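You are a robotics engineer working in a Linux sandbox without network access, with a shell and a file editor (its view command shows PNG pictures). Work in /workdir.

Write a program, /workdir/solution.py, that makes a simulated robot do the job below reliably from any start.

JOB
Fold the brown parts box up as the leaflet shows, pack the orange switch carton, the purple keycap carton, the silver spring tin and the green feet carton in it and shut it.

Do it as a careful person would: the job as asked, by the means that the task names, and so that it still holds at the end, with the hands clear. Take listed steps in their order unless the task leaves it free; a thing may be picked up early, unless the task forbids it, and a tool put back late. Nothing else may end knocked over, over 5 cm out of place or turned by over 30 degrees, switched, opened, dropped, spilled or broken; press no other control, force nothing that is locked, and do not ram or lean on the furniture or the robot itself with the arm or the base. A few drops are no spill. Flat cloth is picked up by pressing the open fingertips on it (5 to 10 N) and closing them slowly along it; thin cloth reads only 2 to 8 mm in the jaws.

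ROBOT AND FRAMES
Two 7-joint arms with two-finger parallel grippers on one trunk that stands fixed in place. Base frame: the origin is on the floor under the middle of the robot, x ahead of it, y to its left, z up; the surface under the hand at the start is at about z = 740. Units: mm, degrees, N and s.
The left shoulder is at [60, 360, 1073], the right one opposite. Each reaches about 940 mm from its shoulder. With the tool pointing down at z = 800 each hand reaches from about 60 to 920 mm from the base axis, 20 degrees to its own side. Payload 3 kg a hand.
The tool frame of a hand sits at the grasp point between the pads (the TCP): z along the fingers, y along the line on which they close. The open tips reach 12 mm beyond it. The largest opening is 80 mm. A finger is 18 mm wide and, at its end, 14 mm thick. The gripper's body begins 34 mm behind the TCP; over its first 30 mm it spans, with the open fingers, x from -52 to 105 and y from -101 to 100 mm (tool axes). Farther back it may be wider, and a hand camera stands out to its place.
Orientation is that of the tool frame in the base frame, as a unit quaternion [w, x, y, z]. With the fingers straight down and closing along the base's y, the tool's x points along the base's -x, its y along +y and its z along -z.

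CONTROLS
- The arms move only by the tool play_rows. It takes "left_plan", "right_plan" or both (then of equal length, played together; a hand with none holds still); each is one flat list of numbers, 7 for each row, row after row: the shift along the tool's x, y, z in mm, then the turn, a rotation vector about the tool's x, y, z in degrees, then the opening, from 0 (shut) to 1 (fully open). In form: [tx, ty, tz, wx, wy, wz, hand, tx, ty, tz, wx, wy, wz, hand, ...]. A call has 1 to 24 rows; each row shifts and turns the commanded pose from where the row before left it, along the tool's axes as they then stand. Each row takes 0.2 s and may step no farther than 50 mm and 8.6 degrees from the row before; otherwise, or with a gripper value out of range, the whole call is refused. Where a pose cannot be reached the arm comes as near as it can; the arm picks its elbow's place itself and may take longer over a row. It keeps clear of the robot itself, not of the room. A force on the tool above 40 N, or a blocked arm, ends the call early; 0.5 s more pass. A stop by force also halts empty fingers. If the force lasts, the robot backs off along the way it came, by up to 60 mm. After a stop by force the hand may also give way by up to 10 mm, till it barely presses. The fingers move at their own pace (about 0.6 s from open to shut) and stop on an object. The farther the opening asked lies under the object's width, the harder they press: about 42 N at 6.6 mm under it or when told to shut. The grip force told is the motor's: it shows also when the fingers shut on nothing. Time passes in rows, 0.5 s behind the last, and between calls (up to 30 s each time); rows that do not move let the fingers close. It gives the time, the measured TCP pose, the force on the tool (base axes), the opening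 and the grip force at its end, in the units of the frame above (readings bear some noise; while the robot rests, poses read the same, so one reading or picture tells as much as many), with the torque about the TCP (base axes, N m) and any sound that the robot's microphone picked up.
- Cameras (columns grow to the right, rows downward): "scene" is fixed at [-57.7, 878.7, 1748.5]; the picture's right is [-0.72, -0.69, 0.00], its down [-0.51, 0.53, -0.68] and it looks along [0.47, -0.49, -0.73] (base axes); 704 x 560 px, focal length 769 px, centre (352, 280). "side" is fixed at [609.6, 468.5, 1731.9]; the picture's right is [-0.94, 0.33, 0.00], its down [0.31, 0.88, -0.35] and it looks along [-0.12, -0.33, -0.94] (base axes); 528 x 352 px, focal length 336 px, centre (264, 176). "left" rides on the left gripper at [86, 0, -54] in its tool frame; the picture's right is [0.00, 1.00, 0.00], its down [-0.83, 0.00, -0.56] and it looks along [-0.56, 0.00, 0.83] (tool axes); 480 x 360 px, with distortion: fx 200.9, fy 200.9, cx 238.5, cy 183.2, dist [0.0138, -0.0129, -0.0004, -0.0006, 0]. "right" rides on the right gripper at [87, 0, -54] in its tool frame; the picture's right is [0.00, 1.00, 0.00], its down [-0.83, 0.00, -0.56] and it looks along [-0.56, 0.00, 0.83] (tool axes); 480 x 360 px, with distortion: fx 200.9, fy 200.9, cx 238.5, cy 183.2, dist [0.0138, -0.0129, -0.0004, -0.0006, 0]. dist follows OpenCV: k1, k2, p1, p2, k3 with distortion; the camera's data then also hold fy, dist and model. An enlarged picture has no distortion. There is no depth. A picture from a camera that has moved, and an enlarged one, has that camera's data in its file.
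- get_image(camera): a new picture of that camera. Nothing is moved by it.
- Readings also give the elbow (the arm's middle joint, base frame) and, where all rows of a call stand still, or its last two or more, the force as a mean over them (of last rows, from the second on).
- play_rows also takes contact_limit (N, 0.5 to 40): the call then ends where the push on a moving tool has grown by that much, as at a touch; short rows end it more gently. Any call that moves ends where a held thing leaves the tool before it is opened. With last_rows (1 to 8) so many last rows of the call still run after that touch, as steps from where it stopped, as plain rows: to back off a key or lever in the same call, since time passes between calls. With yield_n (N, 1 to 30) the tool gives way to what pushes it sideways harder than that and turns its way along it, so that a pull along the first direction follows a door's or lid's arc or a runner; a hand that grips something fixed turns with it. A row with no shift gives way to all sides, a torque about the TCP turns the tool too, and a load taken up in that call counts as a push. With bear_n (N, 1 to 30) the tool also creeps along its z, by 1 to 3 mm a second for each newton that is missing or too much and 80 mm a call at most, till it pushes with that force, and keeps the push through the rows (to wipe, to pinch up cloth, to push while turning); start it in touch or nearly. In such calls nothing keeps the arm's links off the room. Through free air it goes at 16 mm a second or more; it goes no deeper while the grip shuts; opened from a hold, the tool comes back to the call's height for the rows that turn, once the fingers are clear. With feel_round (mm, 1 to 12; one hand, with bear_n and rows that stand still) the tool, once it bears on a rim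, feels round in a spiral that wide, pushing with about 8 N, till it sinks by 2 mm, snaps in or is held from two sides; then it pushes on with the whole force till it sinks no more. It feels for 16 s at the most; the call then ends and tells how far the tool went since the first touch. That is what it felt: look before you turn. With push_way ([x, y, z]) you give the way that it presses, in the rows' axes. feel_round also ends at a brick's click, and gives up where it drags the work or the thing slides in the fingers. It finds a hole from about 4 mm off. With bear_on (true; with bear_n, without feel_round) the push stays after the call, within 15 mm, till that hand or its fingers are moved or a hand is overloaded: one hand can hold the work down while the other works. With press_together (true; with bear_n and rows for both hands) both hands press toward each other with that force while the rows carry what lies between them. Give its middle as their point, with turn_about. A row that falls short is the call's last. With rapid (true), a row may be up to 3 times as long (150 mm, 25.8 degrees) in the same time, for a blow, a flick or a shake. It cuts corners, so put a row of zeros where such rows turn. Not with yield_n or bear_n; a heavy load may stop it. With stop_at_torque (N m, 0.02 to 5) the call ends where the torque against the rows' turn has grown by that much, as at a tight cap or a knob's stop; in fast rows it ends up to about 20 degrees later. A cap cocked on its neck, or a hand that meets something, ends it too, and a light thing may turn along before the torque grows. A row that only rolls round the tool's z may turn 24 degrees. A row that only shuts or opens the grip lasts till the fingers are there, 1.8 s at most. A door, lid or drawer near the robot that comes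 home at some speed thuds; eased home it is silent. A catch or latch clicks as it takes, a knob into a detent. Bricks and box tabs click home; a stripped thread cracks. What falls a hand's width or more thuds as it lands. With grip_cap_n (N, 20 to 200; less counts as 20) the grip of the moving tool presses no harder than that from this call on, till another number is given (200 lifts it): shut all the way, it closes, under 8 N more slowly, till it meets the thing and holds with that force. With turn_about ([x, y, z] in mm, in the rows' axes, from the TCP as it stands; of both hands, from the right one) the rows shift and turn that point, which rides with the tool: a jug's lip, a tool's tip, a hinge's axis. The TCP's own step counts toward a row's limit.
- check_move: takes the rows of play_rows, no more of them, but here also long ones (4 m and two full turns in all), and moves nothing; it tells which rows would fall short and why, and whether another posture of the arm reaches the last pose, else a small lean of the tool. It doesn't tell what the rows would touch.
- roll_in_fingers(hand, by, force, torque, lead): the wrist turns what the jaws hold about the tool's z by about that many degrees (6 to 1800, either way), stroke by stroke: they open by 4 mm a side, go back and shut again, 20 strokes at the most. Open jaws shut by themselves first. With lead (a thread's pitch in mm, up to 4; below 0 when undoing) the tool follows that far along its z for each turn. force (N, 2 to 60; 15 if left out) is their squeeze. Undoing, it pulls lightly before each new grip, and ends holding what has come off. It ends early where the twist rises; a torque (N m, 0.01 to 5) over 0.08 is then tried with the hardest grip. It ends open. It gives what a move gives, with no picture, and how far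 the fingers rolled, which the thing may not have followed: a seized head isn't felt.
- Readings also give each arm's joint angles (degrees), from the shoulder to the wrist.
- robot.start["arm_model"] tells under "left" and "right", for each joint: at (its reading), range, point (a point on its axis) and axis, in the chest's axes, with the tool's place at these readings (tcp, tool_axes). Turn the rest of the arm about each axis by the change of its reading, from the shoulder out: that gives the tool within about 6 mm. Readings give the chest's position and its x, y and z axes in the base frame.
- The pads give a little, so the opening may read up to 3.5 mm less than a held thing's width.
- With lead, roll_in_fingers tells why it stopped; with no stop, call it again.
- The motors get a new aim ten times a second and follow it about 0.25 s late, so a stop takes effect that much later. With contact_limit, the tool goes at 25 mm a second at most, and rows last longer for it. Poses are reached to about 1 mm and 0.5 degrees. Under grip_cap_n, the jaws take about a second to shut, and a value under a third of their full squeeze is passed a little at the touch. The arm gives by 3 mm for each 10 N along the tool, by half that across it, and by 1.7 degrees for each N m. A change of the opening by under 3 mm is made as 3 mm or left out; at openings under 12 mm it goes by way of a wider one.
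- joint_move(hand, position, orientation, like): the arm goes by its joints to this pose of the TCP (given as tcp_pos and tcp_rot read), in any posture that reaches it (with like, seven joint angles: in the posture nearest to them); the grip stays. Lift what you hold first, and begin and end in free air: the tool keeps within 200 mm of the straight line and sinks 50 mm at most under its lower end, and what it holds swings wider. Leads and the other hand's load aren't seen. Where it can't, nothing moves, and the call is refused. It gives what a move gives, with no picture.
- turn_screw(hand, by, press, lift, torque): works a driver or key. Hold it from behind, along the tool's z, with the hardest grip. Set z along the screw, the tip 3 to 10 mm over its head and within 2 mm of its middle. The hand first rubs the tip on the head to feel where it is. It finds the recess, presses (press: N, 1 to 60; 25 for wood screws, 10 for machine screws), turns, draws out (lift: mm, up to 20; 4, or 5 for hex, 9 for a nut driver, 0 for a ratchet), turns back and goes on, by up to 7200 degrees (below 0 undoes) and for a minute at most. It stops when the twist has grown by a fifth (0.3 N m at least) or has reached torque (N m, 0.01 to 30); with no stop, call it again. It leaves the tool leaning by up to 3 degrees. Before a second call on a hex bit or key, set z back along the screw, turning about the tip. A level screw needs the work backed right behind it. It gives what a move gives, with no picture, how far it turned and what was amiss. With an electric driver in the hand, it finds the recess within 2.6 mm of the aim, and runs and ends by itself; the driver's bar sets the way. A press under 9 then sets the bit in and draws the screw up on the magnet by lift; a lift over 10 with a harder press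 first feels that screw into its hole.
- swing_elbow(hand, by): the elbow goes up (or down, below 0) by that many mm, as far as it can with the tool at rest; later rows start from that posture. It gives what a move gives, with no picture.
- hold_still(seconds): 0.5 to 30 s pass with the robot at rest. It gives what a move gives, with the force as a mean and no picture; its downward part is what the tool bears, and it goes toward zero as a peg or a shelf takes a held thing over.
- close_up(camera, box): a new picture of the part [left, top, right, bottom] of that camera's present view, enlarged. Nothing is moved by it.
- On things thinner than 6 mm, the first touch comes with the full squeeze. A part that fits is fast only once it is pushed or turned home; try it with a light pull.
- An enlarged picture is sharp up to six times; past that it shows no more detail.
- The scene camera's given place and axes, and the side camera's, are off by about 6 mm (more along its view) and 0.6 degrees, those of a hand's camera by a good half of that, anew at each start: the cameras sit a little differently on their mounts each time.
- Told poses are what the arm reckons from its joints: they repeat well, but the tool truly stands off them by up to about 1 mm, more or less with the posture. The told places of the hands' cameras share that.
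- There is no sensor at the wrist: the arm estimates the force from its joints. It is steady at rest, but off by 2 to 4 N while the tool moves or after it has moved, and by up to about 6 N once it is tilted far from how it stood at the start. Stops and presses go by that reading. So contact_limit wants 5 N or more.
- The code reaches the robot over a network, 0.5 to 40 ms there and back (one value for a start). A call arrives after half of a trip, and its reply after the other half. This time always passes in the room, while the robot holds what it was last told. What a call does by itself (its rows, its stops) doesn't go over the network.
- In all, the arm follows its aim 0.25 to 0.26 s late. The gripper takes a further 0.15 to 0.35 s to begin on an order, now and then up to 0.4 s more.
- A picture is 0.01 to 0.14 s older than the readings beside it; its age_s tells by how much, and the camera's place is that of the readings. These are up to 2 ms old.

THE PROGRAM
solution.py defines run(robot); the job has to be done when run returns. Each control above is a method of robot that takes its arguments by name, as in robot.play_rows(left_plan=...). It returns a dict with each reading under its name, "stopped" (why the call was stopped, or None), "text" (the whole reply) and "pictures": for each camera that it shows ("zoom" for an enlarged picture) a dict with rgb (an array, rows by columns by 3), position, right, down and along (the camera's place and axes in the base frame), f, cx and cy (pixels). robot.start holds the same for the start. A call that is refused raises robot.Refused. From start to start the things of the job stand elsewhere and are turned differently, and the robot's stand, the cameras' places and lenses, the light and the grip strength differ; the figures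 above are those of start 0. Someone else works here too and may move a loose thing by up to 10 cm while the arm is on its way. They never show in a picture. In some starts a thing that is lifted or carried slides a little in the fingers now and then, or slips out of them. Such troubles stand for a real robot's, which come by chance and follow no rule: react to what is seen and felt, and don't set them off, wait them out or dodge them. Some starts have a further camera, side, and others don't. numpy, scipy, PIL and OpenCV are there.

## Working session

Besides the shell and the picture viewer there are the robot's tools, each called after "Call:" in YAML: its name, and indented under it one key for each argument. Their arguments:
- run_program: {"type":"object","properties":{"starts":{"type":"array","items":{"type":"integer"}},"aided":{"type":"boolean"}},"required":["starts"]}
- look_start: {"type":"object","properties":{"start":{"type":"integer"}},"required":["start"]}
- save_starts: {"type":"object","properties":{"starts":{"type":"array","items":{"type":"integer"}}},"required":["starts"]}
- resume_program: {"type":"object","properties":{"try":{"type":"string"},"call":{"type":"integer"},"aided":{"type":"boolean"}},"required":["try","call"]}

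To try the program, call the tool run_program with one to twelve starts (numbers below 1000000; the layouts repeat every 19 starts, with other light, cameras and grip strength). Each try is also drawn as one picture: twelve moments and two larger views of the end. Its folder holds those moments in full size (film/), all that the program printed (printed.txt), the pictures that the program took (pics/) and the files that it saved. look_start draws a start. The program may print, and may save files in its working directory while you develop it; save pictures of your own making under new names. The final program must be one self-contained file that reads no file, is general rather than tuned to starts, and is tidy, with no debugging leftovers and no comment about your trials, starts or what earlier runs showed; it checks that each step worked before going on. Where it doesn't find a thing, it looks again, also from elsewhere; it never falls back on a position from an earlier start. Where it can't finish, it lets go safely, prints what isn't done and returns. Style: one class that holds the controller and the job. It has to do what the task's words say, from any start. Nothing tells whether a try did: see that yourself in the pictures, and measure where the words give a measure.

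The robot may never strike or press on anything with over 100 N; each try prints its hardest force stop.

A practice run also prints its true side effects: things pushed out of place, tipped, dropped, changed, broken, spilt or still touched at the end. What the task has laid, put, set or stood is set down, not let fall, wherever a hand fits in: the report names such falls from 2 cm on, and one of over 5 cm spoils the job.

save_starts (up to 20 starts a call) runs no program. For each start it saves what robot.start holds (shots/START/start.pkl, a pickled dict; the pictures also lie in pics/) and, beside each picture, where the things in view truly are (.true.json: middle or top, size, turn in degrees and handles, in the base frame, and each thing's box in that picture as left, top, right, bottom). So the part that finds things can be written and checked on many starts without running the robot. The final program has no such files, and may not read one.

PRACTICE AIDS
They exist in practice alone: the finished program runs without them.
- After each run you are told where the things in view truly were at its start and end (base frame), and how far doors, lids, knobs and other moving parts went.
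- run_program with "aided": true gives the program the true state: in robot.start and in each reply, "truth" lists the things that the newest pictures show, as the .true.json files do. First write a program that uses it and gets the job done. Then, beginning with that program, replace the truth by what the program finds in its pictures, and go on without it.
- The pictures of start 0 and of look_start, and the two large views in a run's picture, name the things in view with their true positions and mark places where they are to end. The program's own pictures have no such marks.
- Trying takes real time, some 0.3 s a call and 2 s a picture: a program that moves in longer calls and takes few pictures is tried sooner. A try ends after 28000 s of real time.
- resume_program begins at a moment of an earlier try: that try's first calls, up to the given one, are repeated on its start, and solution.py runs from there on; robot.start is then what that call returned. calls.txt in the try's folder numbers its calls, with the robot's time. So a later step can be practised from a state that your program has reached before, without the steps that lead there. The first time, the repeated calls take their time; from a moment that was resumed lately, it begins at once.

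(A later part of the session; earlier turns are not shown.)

View /workdir/tmp/m.png

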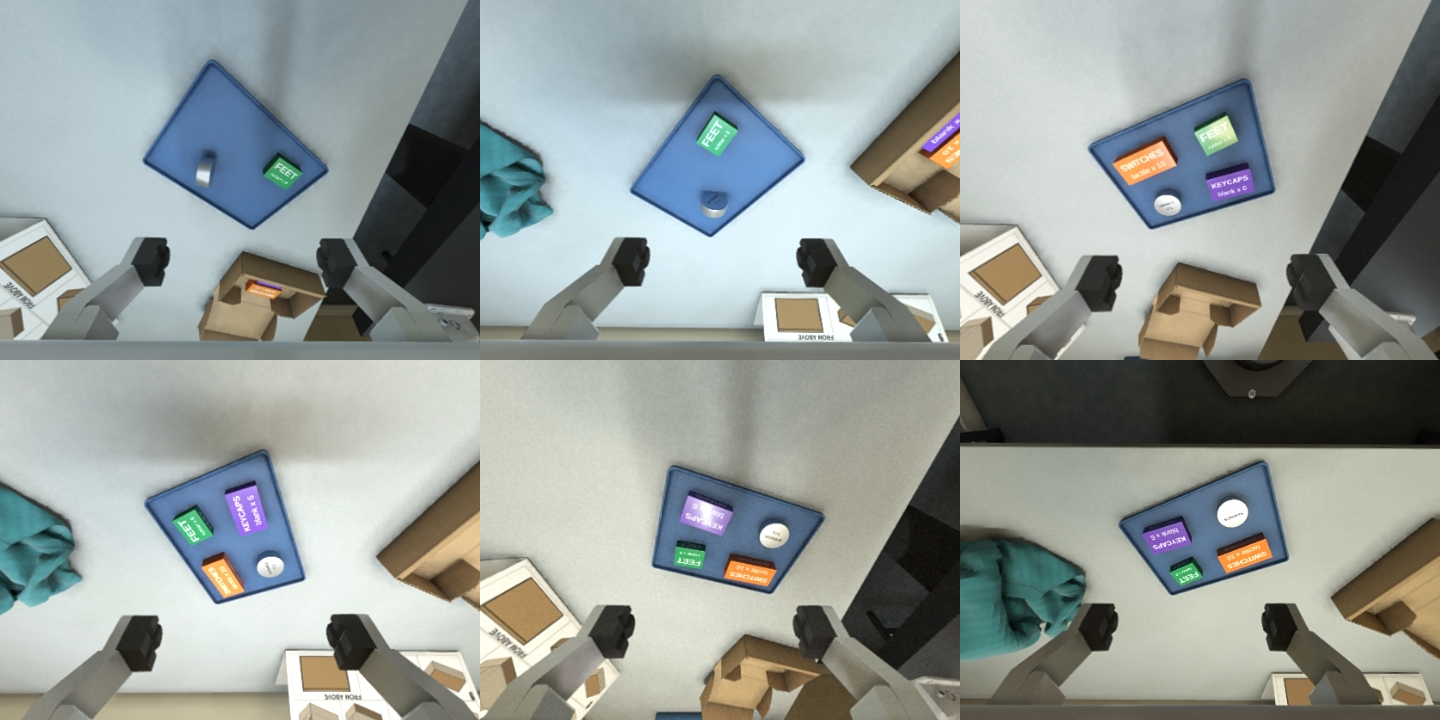

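```bash
cd /workdir && wc -l src/*.py && cat src/a_head.py src/b_motion.py
```

```text
  179 src/a_head.py
  166 src/b_motion.py
  254 src/c_vision.py
  128 src/d_watch.py
  377 src/e_fold.py
   67 src/f_pack.py
   90 src/g_shut.py
 1261 total
"""Fold the brown parts box, pack the four parts in it and shut it.

The hand cameras find the box by fitting a jointed model of the blank to its outline. The same fit
tells after each step how far each panel stands, so a step is repeated until it is seen to be done.

Box frame: origin on the table under the middle of the floor, X along the long wall, Y toward the lid.
A pose is (TCP position, tool axes as columns, opening in mm). Lengths are in mm, angles in degrees.
"""
import itertools
from collections import namedtuple
from contextlib import suppress
from functools import partial

import cv2
import numpy as np
from scipy.ndimage import gaussian_filter
from scipy.spatial.transform import Rotation

X, Y, Z = np.eye(3)
TABLE = 740.0
CARD = 3.0
HANDS = {'left': 1, 'right': -1}
TIP = 12.0
OPEN = 80.0
WRIST = 207.0


def vec(*values):
    return np.array(values, float)


def other(hand):
    return 'right' if hand == 'left' else 'left'


def circle(angle):
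    return vec(np.cos(np.radians(angle)), np.sin(np.radians(angle)))


def heading(azimuth):
    return vec(*circle(azimuth), 0)


def wrap(angle, middle=0):
    return (angle - middle + 180) % 360 + middle - 180


def rot(axis, angle=1.0):
    return cv2.Rodrigues(np.radians(angle) * np.asarray(axis, float))[0]


def rotvec(R):
    return np.degrees(Rotation.from_matrix(R).as_rotvec())


def tool(camera, toward=0, lean=0):
    """Fingers down, the camera at the azimuth `camera`, the body leaning to the azimuth `toward`."""
    return rot(heading(toward + 90), lean) @ rot(Z, camera) @ np.diag([1.0, -1, -1])


def tip(point, R, opening, x=0.0, y=0.0):
    """The pose that puts the spot (x, y) of the fingertips' plane at `point`."""
    return np.asarray(point, float) - R @ vec(x, y, TIP), R, opening


def pad(point, R, opening, finger):
    """The pose that puts the pad's end of the finger at the azimuth `finger` at `point`."""
    return tip(point, R, opening, y=np.sign(R[:, 1] @ heading(finger)) * opening / 2)


def against(point, normal, R):
    """The pose in which the shut fingertips touch the card at `point` from the side `normal`."""
    corners = np.array([(x, y, 0) for x in (-8.5, 8.5) for y in (-13, 13)]) @ R.T
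    return tip(point + normal * (CARD / 2 - 0.4 - (corners @ normal).min()), R, 0)


def shifted(pose, by, opening=None):
    return pose[0] + by, pose[1], pose[2] if opening is None else opening


def row(start, end):
    """The row of a plan that leads from one pose to the next."""
    (p, R, _), (q, S, opening) = start, end
    return [float(v) for v in (*(q - p) @ R, *rotvec(R.T @ S), opening / OPEN)]


def prism(outline, bottom, top):
    return np.array([(x, y, z) for z in (bottom, top) for x, y in outline], float)


def block(xs, ys, zs):
    return np.array(list(itertools.product(xs, ys, zs)), float)


def blank():
    """For each panel: its parent, a point of its crease, the azimuth it points to, its corners."""
    def strip(x0, y0, x1, y1):
        return [(-x0, y0), (x0, y0), (x1, y1), (-x1, y1)]

    panels = {
        'floor': (None, (0, 0), 0, strip(96.5, -61.5, 96.5, 61.5)),
        'front wall': ('floor', (0, -61.5), 270, strip(96.5, -61.5, 96.5, -110.8)),
        'wall top': ('front wall', (0, -110.8), 270, strip(93, -110.8, 93, -117.5)),
        'inner wall': ('wall top', (0, -117.5), 270, strip(93.3, -117.5, 91, -163)),
        'back wall': ('floor', (0, 61.5), 90, strip(96.5, 61.5, 96.5, 110.5)),
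        'lid': ('back wall', (0, 110.5), 90, strip(92, 110.5, 92, 223.5)),
        'lid flap': ('lid', (0, 223.5), 90, strip(87.6, 223.5, 76, 264.2))}
    for side, s in (('left', -1), ('right', 1)):
        half = {
            'side': ('floor', (96.5, 0), 90 - 90 * s, [(96.5, -58), (145.4, -58), (145.4, 58), (96.5, 58)]),
            'tab': ('inner wall', (53, -163), 270, [(36, -163), (70, -163), (69, -165.8), (37, -165.8)]),
            'front ear': (f'{side} side', (121, -58), 270,
                          [(98.5, -58), (143.7, -58), (143.7, -97.5), (133.5, -116.8), (98.5, -116.8)]),
            'back ear': (f'{side} side', (121, 58), 90,
                         [(98.5, 58), (143.7, 58), (143.7, 95), (133.8, 114), (98.5, 114)]),
            'lid wing': ('lid', (92, 167), 90 - 90 * s,
                         [(92, 115.8), (106.5, 123), (119, 137), (133, 161), (133, 201.2), (92, 217.2)])}
        for name, (parent, (x, y), azimuth, outline) in half.items():
            panels[f'{side} {name}'] = parent, (s * x, y), azimuth, [(s * x, y) for x, y in outline]
    return {name: (parent, vec(*crease, CARD / 2), azimuth, prism(outline, 0, CARD))
            for name, (parent, crease, azimuth, outline) in panels.items()}


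def gripper(opening):
    """The blocks that enclose a hand, in its tool frame."""
    fingers = [block((-x, x), (s * opening / 2, s * (opening / 2 + y)), z)
               for s in (-1, 1) for x, y, z in ((9, 14, (-6, TIP)), (11, 26, (-34, -6)))]
    return fingers + [block((-21, 21), (-101, 101), (-112, -34))]


PANELS = blank()
CREASES = [name for name in PANELS if name != 'floor' and 'tab' not in name]
LOCKED = {'front wall': 89.5, 'wall top': 80, 'inner wall': 99, 'left side': 89, 'right side': 89,
          'left front ear': 89.5, 'right front ear': 89.5}

# size: along the tool's x, between the fingers, height; hues: the colour's range; place and turn: in the box
Part = namedtuple('Part', 'size hues place turn')
PARTS = {'orange switch carton': Part((76, 38, 20), (3, 26), (0, 25), 180),
         'purple keycap carton': Part((40, 62, 19), (248, 300), (0, -21), 270),
         'silver spring tin': Part((42, 42, 18), None, (63.5, -2), 0),
         'green feet carton': Part((36, 44, 18), (110, 165), (-63, 0), 180)}


def top_face(name, x, y, yaw, level=TABLE + CARD):
    """The corners of a part's top, which is well lit wherever the part lies."""
    (length, width, height), hues, *_ = PARTS[name]
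    if hues:
        corners = block((-length / 2, length / 2), (-width / 2, width / 2), [0])
    else:
        corners = np.array([width / 2 * heading(azimuth) for azimuth in range(0, 360, 20)])
    return corners @ rot(Z, yaw).T + vec(x, y, level + height)


class Role(namedtuple('Role', 'name worker camera slant y')):
    """How a side or a wing is raised: by which hand, turned which way, the other hand's slant, and at which Y."""

    @property
    def crease(self):
        return vec(PANELS[self.name][1][0], self.y, 0)

    @property
    def sign(self):
        return np.sign(self.crease[0])

    @property
    def outward(self):
        return PANELS[self.name][2]

    @property
    def length(self):
        return 49.2 if 'side' in self.name else 40.7


class Setback(Exception):
    """A step did not go as planned and may be tried again."""


class Impasse(Exception):
    """The job cannot be finished."""


class BoxPacker:
    def __init__(self, robot):
        self.robot = robot
        self.readings = dict(robot.start)
        self.aim = {hand: self.measured(hand) for hand in HANDS}
        self.clicks = 0
        self.mount = {hand: np.zeros(6) for hand in HANDS}
        self.white = {}
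        self.edge = self.leaflet = self.tray = self.tray_middle = None
        self.tried = []
        self.untouched = True
        self.box = None
        self.angle = dict.fromkeys(CREASES, 0.0)
        self.locked = ()
        self.packed = set()

    # ---------------------------------------------------------------- moving

    def call(self, control, **arguments):
        try:
            reply = getattr(self.robot, control)(**arguments)
        except self.robot.Refused as why:
            raise Setback(f'{control} was refused: {why}') from None
        self.readings.update(reply)
        self.clicks += str(reply.get('heard')).count('click')
        return reply

    def wait(self, seconds):
        self.call('hold_still', seconds=seconds)

    def measured(self, hand):
        w, *xyz = self.readings[f'{hand}_tcp_rot']
        return (vec(*self.readings[f'{hand}_tcp_pos']), Rotation.from_quat([*xyz, w]).as_matrix(),
                float(np.clip(self.readings[f'{hand}_gripper_width'], 0, OPEN)))

    def width(self, hand):
        return self.measured(hand)[2]

    def lag(self, hand):
        """How far the hand stands off its aim, in box axes: the arm gives to what pushes it."""
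        return rot(Z, -self.box[2]) @ (self.measured(hand)[0] - self.aim[hand][0])

    def force(self, hand):
        return rot(Z, -self.box[2]) @ vec(*self.readings[f'{hand}_wrist_force'])

    def resync(self, hand):
        self.aim[hand] = *self.measured(hand)[:2], self.aim[hand][2]

    def at(self, point, box=None):
        x, y, yaw = self.box if box is None else box
        return vec(x, y, TABLE) + np.asarray(point, float) @ rot(Z, yaw).T

    def to_base(self, pose, box=None):
        return self.at(pose[0], box), rot(Z, (self.box if box is None else box)[2]) @ pose[1], pose[2]

    def to_box(self, pose):
        back = rot(Z, -self.box[2])
        return back @ (pose[0] - self.at((0, 0, 0))), back @ pose[1], pose[2]

    def play(self, ways, step=45.0, may_lose=False, **options):
        """Take each hand through its base-frame poses, in rows of at most `step`."""
        stations = {}
        for hand, way in ways.items():
            stations[hand] = []
            for (p, R, _), (q, S, opening) in zip([self.aim[hand], *way], way):
                turn = rotvec(R.T @ S)
                n = int(max(np.linalg.norm(q - p) / step, np.linalg.norm(turn) / 8.3, 1e-3) + 0.9999)
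                stations[hand] += [(p + (q - p) * k / n, R @ rot(turn, k / n), opening) for k in range(1, n + 1)]
        total = max(map(len, stations.values()))
        done = 0
        while done < total:
            plans = {}
            for hand, way in stations.items():
                plans[f'{hand}_plan'] = plan = []
                for k in range(done, min(done + 24, total)):
                    station = way[min(k, len(way) - 1)]
                    plan += row(self.aim[hand], station)
                    self.aim[hand] = station
            reply = self.call('play_rows', **plans, **options)
            trouble = reply['stopped'] or next((f'{key} {reply[key]}' for key in reply if 'out of reach' in key), None)
            if not trouble:
                done += 24
                continue
            for hand in ways:
                self.resync(hand)
            if not (may_lose and 'left the tool' in trouble):
                raise Setback(trouble)
            done += next(int(word) for word in trouble.split() if word.isdigit())

    def move(self, hand, poses, step=45.0, **options):
        """Take one hand through box-frame poses."""
        self.play({hand: [self.to_base(pose) for pose in poses]}, step, **options)

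    def nudge(self, hand, by=(0, 0, 0), opening=None, step=45.0, **options):
        self.play({hand: [shifted(self.aim[hand], vec(*by), opening)]}, step, **options)

    @staticmethod
    def bearing(hand, point):
        """The distance and the azimuth of a point from the hand's shoulder."""
        x, y = point[0] - 60, point[1] - 360 * HANDS[hand]
        return np.hypot(x, y), np.degrees(np.arctan2(y, x))

    def wrist(self, hand, pose):
        """A base-frame pose as the camera's azimuth, the lean and the wrist's roll from its mid-range."""
        point, R, _ = pose
        axis = np.cross(-Z, R[:, 2])
        lean = axis / max(np.linalg.norm(axis), 1e-9) * np.degrees(np.arccos(np.clip(-R[2, 2], -1, 1)))
        x, y, _ = rot(-lean) @ R[:, 0]
        middle = self.bearing(hand, point - 310 * R[:, 2])[1] + 180 - 45 * HANDS[hand]
        azimuth = wrap(np.degrees(np.arctan2(y, x)), middle)
        return azimuth, lean, azimuth - middle

    def route(self, hand, here, pose, height):
        """Poses that rise to `height` and cross over to above a base-frame pose, rolling the way the wrist can."""
        a, b = (vec(*p[:2], max(p[2], TABLE + height)) for p in (here[0], pose[0]))
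        (azimuth0, lean0, _), (azimuth1, lean1, _) = self.wrist(hand, here), self.wrist(hand, pose)
        turn = abs(azimuth1 - azimuth0) + np.linalg.norm(lean1 - lean0)
        rows = int(max(np.linalg.norm(b - a) / 44, turn / 8)) + 1
        way = [(a, here[1], here[2])] if a[2] > here[0][2] + 1 else []
        for t in np.linspace(0, 1, rows + 1)[1:]:
            R = rot(lean0 + (lean1 - lean0) * t) @ tool(azimuth0 + (azimuth1 - azimuth0) * t)
            way.append((a + (b - a) * t, R, pose[2]))
        return way

    def travel(self, goals, height=88):
        """Take hands that stand in free air over base-frame poses."""
        for hand in goals:
            if np.linalg.norm(self.measured(hand)[0] - self.aim[hand][0]) > 2.5:
                self.resync(hand)
        self.play({hand: self.route(hand, self.aim[hand], pose, height) for hand, pose in goals.items()})

    def can_play(self, moves):
        """Whether the robot could take its hands, one at a time, through these (hand, box-frame pose)."""
        here = dict(self.aim)
        plans = {hand: [] for hand in HANDS}
        for hand, pose in moves:
            way = self.route(hand, here[hand], self.to_base(pose), 0)
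            for station in [way[len(way) // 2]] * (len(way) > 8) + way[-1:]:
                plans[hand] += row(here[hand], station)
                plans[other(hand)] += row(here[other(hand)], here[other(hand)])
                here[hand] = station
        reply = self.call('check_move', left_plan=plans['left'], right_plan=plans['right'])
        return not any('fall short' in key for key in reply)

    def hover(self, hand, pose, height=88):
        """Go over a box-frame pose."""
        self.travel({hand: self.to_base(pose)}, height)

    def rise(self, hand, height=88):
        self.nudge(hand, Z * max(0, TABLE + height - self.aim[hand][0][2]))

    def settle(self, hand, pose):
        """Take the arm by its joints to a base-frame pose in free air, in its plain posture with the elbow up."""
        point, R, _ = pose
        side = HANDS[hand]
        swing = -side * self.bearing(hand, point - 310 * R[:, 2])[1]
        roll = side * self.wrist(hand, pose)[2] - 45
        *xyz, w = Rotation.from_matrix(R).as_quat().tolist()
        reply = self.call('joint_move', hand=hand, position=point.tolist(), orientation=[w, *xyz],
                          like=[float(swing), 10, 0, 115, 0, 60, float(roll)])
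        self.aim[hand] = point, R, self.aim[hand][2]
        if reply['stopped']:
            self.resync(hand)
            raise Setback(reply['stopped'])
```

```bash
cd /workdir && cat src/c_vision.py src/d_watch.py
```

```text
    # ---------------------------------------------------------------- seeing

    def photograph(self, hand):
        """A picture without distortion, with the parts that the robot hides marked."""
        picture = self.call('get_image', camera=hand)['pictures'][hand]
        K = np.array([[picture['f'], 0, picture['cx']], [0, picture.get('fy', picture['f']), picture['cy']], [0, 0, 1]])
        rgb = np.asarray(picture['rgb'], np.float32)
        maps = cv2.initUndistortRectifyMap(K, np.asarray(picture.get('dist', np.zeros(5)), float), None, K,
                                           rgb.shape[1::-1], cv2.CV_32FC1)
        view = {'hand': hand, 'K': K, 'eye': vec(*picture['position']),
                'axes': np.array([picture[key] for key in ('right', 'down', 'along')], float),
                'rgb': cv2.remap(rgb, *maps, cv2.INTER_LINEAR, borderMode=cv2.BORDER_REPLICATE)}
        robot = []
        for which in HANDS:
            point, R, opening = self.measured(which)
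            parts = gripper(opening)
            if which != hand:
                parts += [block((-55, 110), (-20, 20), (-90, -42)), block((-70, 70), (-70, 90), (-360, -108))]
            robot += [part @ R.T + point for part in parts]
        view['hidden'] = cv2.dilate(self.silhouette(view, robot), np.ones((9, 9), np.uint8)) > 0
        if hand not in self.white:
            self.white[hand] = self.table_colour(view)
        return self.classify(view)

    def classify(self, view):
        """Add two maps: 'plain' is 1 on the table and 0 on card in any shade, 'card' marks the brown pixels."""
        red, green, blue = np.moveaxis(view['rgb'] / self.white[view['hand']], -1, 0)
        view['plain'] = ((blue - 0.62 * red) / 0.38).astype(np.float32)
        red, green, blue = (cv2.GaussianBlur(c, (0, 0), 0.8) for c in (red, green, blue))
        warmth = (red - blue) / (red + green + blue + 0.05)
        view['card'] = (warmth > 0.065) & (warmth < 0.33) & (green < red) & (green > blue) & (red > 0.12)
        return view

    def table_colour(self, view):
        spots = block(np.arange(400, 760, 6), np.arange(-350, 560, 6), [TABLE])
        rgb = self.sample(view, view['rgb'], spots)[self.visible(view, spots)]
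        warmth = (rgb[:, 0] - rgb[:, 2]) / (rgb.sum(1) + 1)
        grey = (warmth > -0.08) & (warmth < 0.1) & (rgb.min(1) > 60)
        if grey.sum() < 100:
            raise Setback('the table is not in view')
        return np.median(rgb[grey & (warmth <= np.percentile(warmth[grey], 70))], 0)

    def to_camera(self, view, points, mount=None):
        mount = self.mount[view['hand']] if mount is None else mount
        return ((points - view['eye']) @ view['axes'].T - mount[:3]) @ rot(mount[3:])

    def project(self, view, points, mount=None):
        local = self.to_camera(view, points, mount)
        return (local / np.maximum(local[..., 2:], 1e-3)) @ view['K'][:2].T

    @staticmethod
    def lookup(image, pixels, outside=0):
        """An image's values at pixel coordinates of any shape."""
        flat = np.clip(pixels, -9999, 9999).astype(np.float32).reshape(-1, 2)
        rows = np.resize(flat, (len(flat) // 1000 + 1, 1000, 2))
        values = cv2.remap(image.astype(np.float32), rows, None, cv2.INTER_LINEAR, borderValue=outside)
        return values.reshape(-1, *image.shape[2:])[:len(flat)].reshape(pixels.shape[:-1] + image.shape[2:])

    def sample(self, view, image, points):
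        return self.lookup(image, self.project(view, points))

    def visible(self, view, points):
        return self.sample(view, ~view['hidden'], points) > 0.99

    def rim(self, view, solid):
        """The corners of a convex solid's outline in a view, as weights of the solid's own corners."""
        depth = self.to_camera(view, solid)[:, 2] - 15
        own = np.eye(len(solid))
        weights = [*own[depth > 0], *((depth[i] * own[j] - depth[j] * own[i]) / (depth[i] - depth[j])
                                      for i in np.flatnonzero(depth > 0) for j in np.flatnonzero(depth <= 0))]
        if len(weights) < 3:
            return own[:0]
        weights = np.array(weights)
        pixels = self.project(view, weights @ solid).astype(np.float32)
        return weights[cv2.convexHull(pixels, returnPoints=False).ravel()]

    def silhouette(self, view, solids):
        mask = np.zeros(view['rgb'].shape[:2], np.uint8)
        for solid in solids:
            corners = self.rim(view, solid) @ solid
            if len(corners) > 2:
                cv2.fillPoly(mask, [np.round(8 * self.project(view, corners)).astype(np.int32)], 1, shift=3)
        return mask

    def outline(self, view, solids, cover):
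        """Spots along the visible outline of solids, as weights of all their corners, and its normals."""
        starts = np.cumsum([0, *map(len, solids)])
        spots, normals = [np.zeros((0, starts[-1]))], [np.zeros((0, 2))]
        for solid, start in zip(solids, starts):
            rim = self.rim(view, solid)
            pixels = self.project(view, rim @ solid)
            for i in range(len(rim)):
                count = round(np.linalg.norm((rim[i] - rim[i - 1]) @ solid) / 4)
                du, dv = pixels[i] - pixels[i - 1]
                if count and np.hypot(du, dv) > 1:
                    t = (np.arange(count)[:, None] + 0.5) / count
                    spots.append(np.zeros((count, starts[-1])))
                    spots[-1][:, start:start + len(solid)] = rim[i - 1] + (rim[i] - rim[i - 1]) * t
                    normals.append(np.tile(vec(dv, -du) / np.hypot(du, dv), (count, 1)))
        spots, normals = np.vstack(spots), np.vstack(normals)
        across = self.project(view, spots @ np.vstack(solids))[:, None] + normals[:, None] * vec(-3, 2, 4)[:, None]
        free = (self.lookup(self.silhouette(view, solids), across[:, 1:]) < 0.3).all(1)
        free &= (self.lookup(cover, across, outside=1) < 0.01).all(1)
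        return spots[free], normals[free]

    def edges(self, image, pixels, normals, reach):
        """How far along each normal the image steps up from about 0 toward 1; NaN where it does not."""
        offsets = np.arange(-reach - 2.5, reach + 2.6, 0.5)
        line = self.lookup(image, pixels[:, None] + normals[:, None] * offsets[:, None], outside=np.nan)
        inside, outside, slope = line[:, :-10], line[:, 10:], line[:, 7:-3] - line[:, 3:-7]
        offsets = offsets[5:-5]
        good = (outside - inside > 0.3) & (inside < 0.45 * outside)
        merit = np.where(good, np.nan_to_num(slope) * (1 - 0.3 * (offsets / reach) ** 2), 0)
        near = np.abs(offsets - offsets[merit.argmax(1), None]) < 1.1
        weight = np.where(near, np.maximum(np.nan_to_num(slope), 0) ** 3, 0)
        return np.where(merit.max(1) > 0.12, weight @ offsets / (weight.sum(1) + 1e-9), np.nan)

    def fit(self, views, shape, start, spread, image='plain', reaches=(9, 5, 3, 3), mounts=False):
        """Adjust the values of shape(values), a list of convex solids, till its outline lies on the edges.

        With `mounts` the last twelve values are the errors of the two cameras' mounts.
        Gives the values and, for each view, how many outline spots were found and how many looked for.
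        """
        def mount(values, view):
            return values[-12:].reshape(2, 6)[list(HANDS).index(view['hand'])] if mounts else None

        start, spread = np.array(start, float), np.array(spread, float)
        values = start.copy()
        for reach in reaches:
            solids = shape(values)
            trials = [(trial, np.vstack(shape(trial))) for trial in values + 0.05 * np.eye(len(values))]
            slopes, misses, tally = [np.zeros((0, len(values)))], [[]], []
            for view in views:
                spots, normals = self.outline(view, solids, view.get('cover', view['hidden']))
                pixels = self.project(view, spots @ np.vstack(solids))
                miss = self.edges(view[image], pixels, normals, reach)
                found = np.isfinite(miss)
                moves = [((self.project(view, spots[found] @ corners, mount(trial, view)) - pixels[found])
                          * normals[found]).sum(1) / 0.05 for trial, corners in trials]
                slopes.append(np.array(moves).T)
                misses.append(miss[found])
                tally.append(((np.abs(miss[found]) < 1.5).sum(), len(miss)))
            slope, miss, change = np.vstack(slopes), np.concatenate(misses), np.zeros(len(values))
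            for scale in (reach / 2, reach / 4, reach / 6):
                weight = 0.4 / (1 + ((miss - slope @ change) / scale) ** 2)
                change = np.linalg.solve(slope.T * weight @ slope + np.diag(spread ** -2),
                                         slope.T @ (weight * miss) + (start - values) / spread ** 2)
            values += change
            if mounts:
                self.mount = dict(zip(HANDS, values[-12:].reshape(2, 6).copy()))
        return values, np.array(tally)

    def panels(self, box, angle):
        """The corners of all panels in the base frame."""
        placed = {'floor': (rot(Z, box[2]), vec(*box[:2], TABLE))}
        for name, (parent, crease, azimuth, _) in list(PANELS.items())[1:]:
            R, origin = placed[parent]
            fold = rot(heading(azimuth - 90), angle.get(name, 0))
            placed[name] = R @ fold, origin + R @ (crease - fold @ crease)
        return [PANELS[name][3] @ R.T + origin for name, (R, origin) in placed.items()]

    def fit_box(self, views, spread=(6, 6, 3), reaches=(9, 5, 3, 3)):
        """The box's place and the angles of its raised panels, with the tally of the fit."""
        raised = [name for name in CREASES if self.angle[name] > 0 and name not in self.locked]

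        def shape(values):
            return self.panels(values, {**self.angle, **dict(zip(raised, values[3:]))})

        values, tally = self.fit(views, shape, [*self.box, *(self.angle[name] for name in raised)],
                                 [*spread, *[4] * len(raised)], reaches=reaches)
        return values[:3], dict(zip(raised, np.maximum(values[3:], 0))), tally.sum(0)

    def mismatch(self, views, angle):
        """How many pixels tell against the box having these angles."""
        solids = self.panels(self.box, {**self.angle, **angle})
        return sum(((self.silhouette(view, solids) != view['card']) & ~view['hidden']).sum() for view in views)

    def search(self, views, masks, shape, near, level, cell, half, turns):
        """The place (x, y, yaw) where the shadows that shape(place) casts from the cameras cover the masks best."""
        xs, ys = np.arange(200, 950, cell), np.arange(-450, 750, cell)
        xs, ys = (np.pad(v, half, 'reflect', reflect_type='odd') for v in (xs, ys))
        spots = block(xs, ys, [level]).reshape(len(xs), len(ys), 3)
        on_table = (spots[..., 0] > 200) & (spots[..., 0] < 950)
        maps = [((2 * self.sample(view, mask, spots) - 1) * self.visible(view, spots) * on_table).astype(np.float32)
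                for view, mask in zip(views, masks)]
        best = -np.inf
        for yaw in turns:
            score = 0
            for view, seen in zip(views, maps):
                shadow = np.zeros((2 * half + 1, 2 * half + 1), np.uint8)
                for solid in shape((*near, yaw)):
                    rays = solid - view['eye']
                    cast = (view['eye'] + rays * (level - view['eye'][2]) / rays[:, 2:])[:, :2]
                    corners = np.round((cast - near)[:, ::-1] / cell + half).astype(np.int32)
                    cv2.fillPoly(shadow, [cv2.convexHull(corners)], 1)
                pattern = 2.0 * shadow - cv2.dilate(shadow, np.ones((half // 5 | 1,) * 2, np.uint8))
                score = score + cv2.matchTemplate(seen, pattern.astype(np.float32), cv2.TM_CCORR)
            i, j = np.unravel_index(score.argmax(), score.shape)
            if score[i, j] > best:
                best, place = score[i, j], vec(xs[i + half], ys[j + half], yaw)
        return place

    def search_box(self, views):
        return self.search(views, [view['card'] for view in views], lambda box: self.panels(box, self.angle),
                           vec(520, 200) if self.box is None else self.box[:2], TABLE, 5, 69, range(-180, 180, 3))

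    def coloured(self, view, name):
        """The pixels that have a part's colour; those of the tin are grey and unlike their surroundings."""
        rgb = cv2.GaussianBlur(view['rgb'], (0, 0), 0.8)
        hue, saturation, _ = cv2.split(cv2.cvtColor(rgb / self.white[view['hand']], cv2.COLOR_RGB2HSV))
        if PARTS[name].hues:
            return (saturation > 0.13) & (hue > PARTS[name].hues[0]) & (hue < PARTS[name].hues[1])
        return (saturation < 0.13) & (np.abs(rgb - cv2.medianBlur(rgb.astype(np.uint8), 91)).max(-1) > 20)

    def set_off(self, view, solid):
        """Add the map 'ground', 0 for the colours inside a solid's outline and 1 for those round it, and 'cover'."""
        middle = solid.mean(0)
        before = [panel for panel in self.panels(self.box, self.angle)
                  if np.prod((np.array([view['eye'], middle]) - panel[0]) @ (panel[len(panel) // 2] - panel[0])) < 0]
        view['cover'] = view['hidden'] | (self.silhouette(view, before) > 0)
        mask = self.silhouette(view, [solid])
        bins = tuple(np.moveaxis(view['rgb'].clip(0, 255).astype(int) // 8, -1, 0))
        shares = []
        for area in (cv2.erode(mask, np.ones((5, 5))), cv2.dilate(mask, np.ones((25, 25))) - cv2.dilate(mask, np.ones((5, 5)))):
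            counts = np.zeros((32, 32, 32))
            np.add.at(counts, bins, area * ~view['cover'])
            shares.append(gaussian_filter(counts, 1.0)[bins] / (counts.sum() + 1) + 1e-6)
        view['ground'] = (shares[1] / sum(shares)).astype(np.float32)
        return (mask > 0) & ~view['cover']

    def fit_part(self, views, name, place):
        """A part's (x, y, yaw, level) fitted from near `place`, or None if it is not seen there."""
        spread = [6, 6, 6 if PARTS[name].hues else 0.1, 2 if len(views) > 1 else 0.1]
        for reaches in ((8, 5), (4, 3), (3, 3)):
            areas = [self.set_off(view, top_face(name, *place)) for view in views]
            place, tally = self.fit(views, lambda values: [top_face(name, *values)], place, spread, 'ground', reaches)
        found, sought = tally.sum(0)
        share = np.mean([self.coloured(view, name)[area].sum() / (area.sum() + 1) for view, area in zip(views, areas)])
        self.part_quality = int(found), int(sought), round(float(share), 2)
        return place if found > 0.7 * sought + 3 and share > 0.2 else None

    def search_part(self, views, name, near):
        part = PARTS[name]
        masks = [self.coloured(view, name) for view in views]
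        for _ in range(3):
            rough = self.search(views, masks, lambda place: [top_face(name, *place)], near,
                                TABLE + CARD + part.size[2], 2.5, 30, range(0, 180, 10) if part.hues else [0])
            place = self.fit_part(views, name, (*rough, TABLE + CARD))
            if place is not None:
                return place
            for view, mask in zip(views, masks):
                mask &= self.silhouette(view, [top_face(name, *rough)]) == 0
        return None

    # ---------------------------------------------------------------- keeping track of the box

    def lookout(self, hand, middle=None, camera=90, toward=90, lean=15, offset=(0, 190)):
        """A pose high on the hand's own side from which its camera sees the box; given for the left hand."""
        side = HANDS[hand]
        x, y = np.clip(self.at((0, 45, 0))[:2] if middle is None else middle, (420, 60), (620, 330))
        return vec(x + offset[0], y + side * offset[1], TABLE + 230), tool(side * camera, side * toward, lean), OPEN

    def look(self, **how):
        self.travel({hand: self.lookout(hand, **how) for hand in HANDS}, 130)
        return [self.photograph(hand) for hand in HANDS]

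    def aside(self, hand):
        return self.lookout(hand, (450, 220), offset=(0, 370))

    def stand_aside(self, hand):
        self.travel({hand: self.aside(hand)}, 130)

    def survey(self):
        """Find the flat blank, and from it the errors of the cameras' mounts and the free part of the table."""
        for middle in ((520, 200), (520, 200), (460, 60), (600, 330), (600, 60), (460, 330)):
            views = self.look(middle=middle)
            self.box = self.search_box(views)
            for hand in HANDS:
                self.settle(hand, self.aim[hand])
            views = (self.look() + self.look(camera=180, toward=60, lean=25, offset=(-30, 140))
                     + self.look(camera=0, toward=130, lean=30, offset=(20, 140)))
            values, tally = self.fit(views, lambda values: self.panels(values, self.angle),
                                     [*self.box, *np.zeros(12)], [20, 20, 5, *[4, 4, 4, 0.5, 0.5, 0.5] * 2],
                                     reaches=(14, 9, 6, 4, 3, 3), mounts=True)
            if (tally[:, 0] > 0.6 * tally[:, 1] + 20).all():
                self.box = values[:3]
                self.measure_table(views)
                return
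            self.mount = {hand: np.zeros(6) for hand in HANDS}
        raise Impasse('the flat blank was not found')

    def measure_table(self, views):
        """Where the table's front edge is, and how near the leaflet and the tray come."""
        xs, ys = np.arange(150, 1000, 5), np.arange(-400, 520, 5)
        spots = block(xs, ys, [TABLE]).reshape(len(xs), len(ys), 3)
        taken, blue = np.zeros((2, *spots.shape[:2]), bool)
        for view in views:
            rgb = self.sample(view, view['rgb'], spots) / self.white[view['hand']]
            warmth = (rgb[..., 0] - rgb[..., 2]) / (rgb.sum(-1) + 0.05)
            own = cv2.dilate(self.silhouette(view, self.panels(self.box, self.angle)), np.ones((9, 9), np.uint8))
            seen = self.visible(view, spots) & (self.sample(view, own, spots) == 0)
            taken |= seen & ((np.abs(warmth) > 0.08) | (rgb.max(-1) < 0.35))
            blue |= seen & (warmth < -0.15) & (rgb[..., 2] > 0.2)
        taken, blue = (cv2.morphologyEx(m.astype(np.uint8), cv2.MORPH_OPEN, np.ones((3, 3))) > 0 for m in (taken, blue))
        across = (taken & ~blue)[:, (ys > 40) & (ys < 400)].T
        self.edge = np.percentile([xs[row & (xs < 480)].max(initial=150) for row in across], 75)
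        self.leaflet = np.percentile([xs[row & (xs > self.edge + 400)].min(initial=1000) for row in across], 15) - 25
        tray = spots[blue & (xs[:, None] > self.edge) & (xs[:, None] < self.leaflet) & (ys < 200)][:, :2]
        self.tray = tray[:, 1].max(initial=-100)
        self.tray_middle = np.median(tray, 0) if len(tray) else vec(520, -170)

    def read_box(self, views, unsure):
        """Fit the box with the `unsure` angles as expected and as searched for; keep the better fit if it is good."""
        self.box = self.fit_box(views, (15, 15, 6), (16, 10, 6, 3))[0]
        expected = dict(self.angle)
        fits = [(*self.fit_box(views, reaches=(5, 3, 3)), expected, -20)]
        for name in unsure:
            self.angle[name] = min(range(0, 121, 5), key=lambda a: self.mismatch(views, {name: a})
                                   + abs(a - expected[name]))
        fits.append((*self.fit_box(views, reaches=(5, 3, 3)), self.angle, 0))
        box, refined, (found, sought), angle, _ = max(fits, key=lambda fit: 2 * fit[2][0] - fit[2][1] + fit[4])
        good = found > 0.7 * sought + 40
        self.box, self.angle = box, {**angle, **refined} if good else expected
        return good

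    def inspect(self, worked=()):
        """Look at the box from both sides and update its place and its angles, above all those just worked on."""
        loose = [name for name in CREASES if name not in self.locked]
        for middle in (None, None, (520, 200), (460, 60), (600, 330)):
            try:
                views = self.look(middle=middle)
                for attempt, unsure in enumerate((worked, worked, loose)):
                    if attempt == 1:
                        self.box = self.search_box(views)
                    if self.read_box(views, [name for name in unsure if name in loose]):
                        for hand in HANDS:
                            self.settle(hand, self.aim[hand])
                        return
            except Setback as why:
                print(f'looking at the box: {why}')
                self.let_go()
                for hand in HANDS:
                    with suppress(Setback):
                        self.settle(hand, self.aside(hand))
        raise Impasse('the box was lost from sight')

    def approach(self, hand, pose, height=88):
        """Go over a box-frame pose and, before a step first touches the box, make sure that it has not moved."""
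        self.hover(hand, pose, height)
        if self.untouched:
            box, _, (found, sought) = self.fit_box([self.photograph(which) for which in HANDS], (2, 2, 0.7))
            if found < 0.4 * sought or np.linalg.norm(box - self.box) > 4.5:
                raise Setback('the box has moved')
            self.untouched = False

    def achieve(self, what, done, work, tries=4):
        """Repeat a step, which gives the panels it works on, until the box is seen to be as `done` asks."""
        for _ in range(tries):
            if done():
                return
            before, self.untouched = dict(self.angle), True
            try:
                work()
            except Setback as why:
                print(f'{what}: {why}')
                self.let_go()
            self.inspect([name for name in CREASES if self.angle[name] != before[name]])
        if not done():
            raise Impasse(f'could not {what}')

    def let_go(self):
        """Open the fingers where they are and lift both hands clear, the left one first."""
        for hand in HANDS:
            wide = min(OPEN, self.width(hand) + 14) if self.locked else OPEN
            for by, opening in ((0, wide), (15, None), (70, None)):
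                try:
                    if self.aim[hand][0][2] < TABLE + 225 or not by:
                        self.nudge(hand, by * Z, opening, step=10)
                except Setback as why:
                    print(f'while letting go: {why}')
            self.resync(hand)
```

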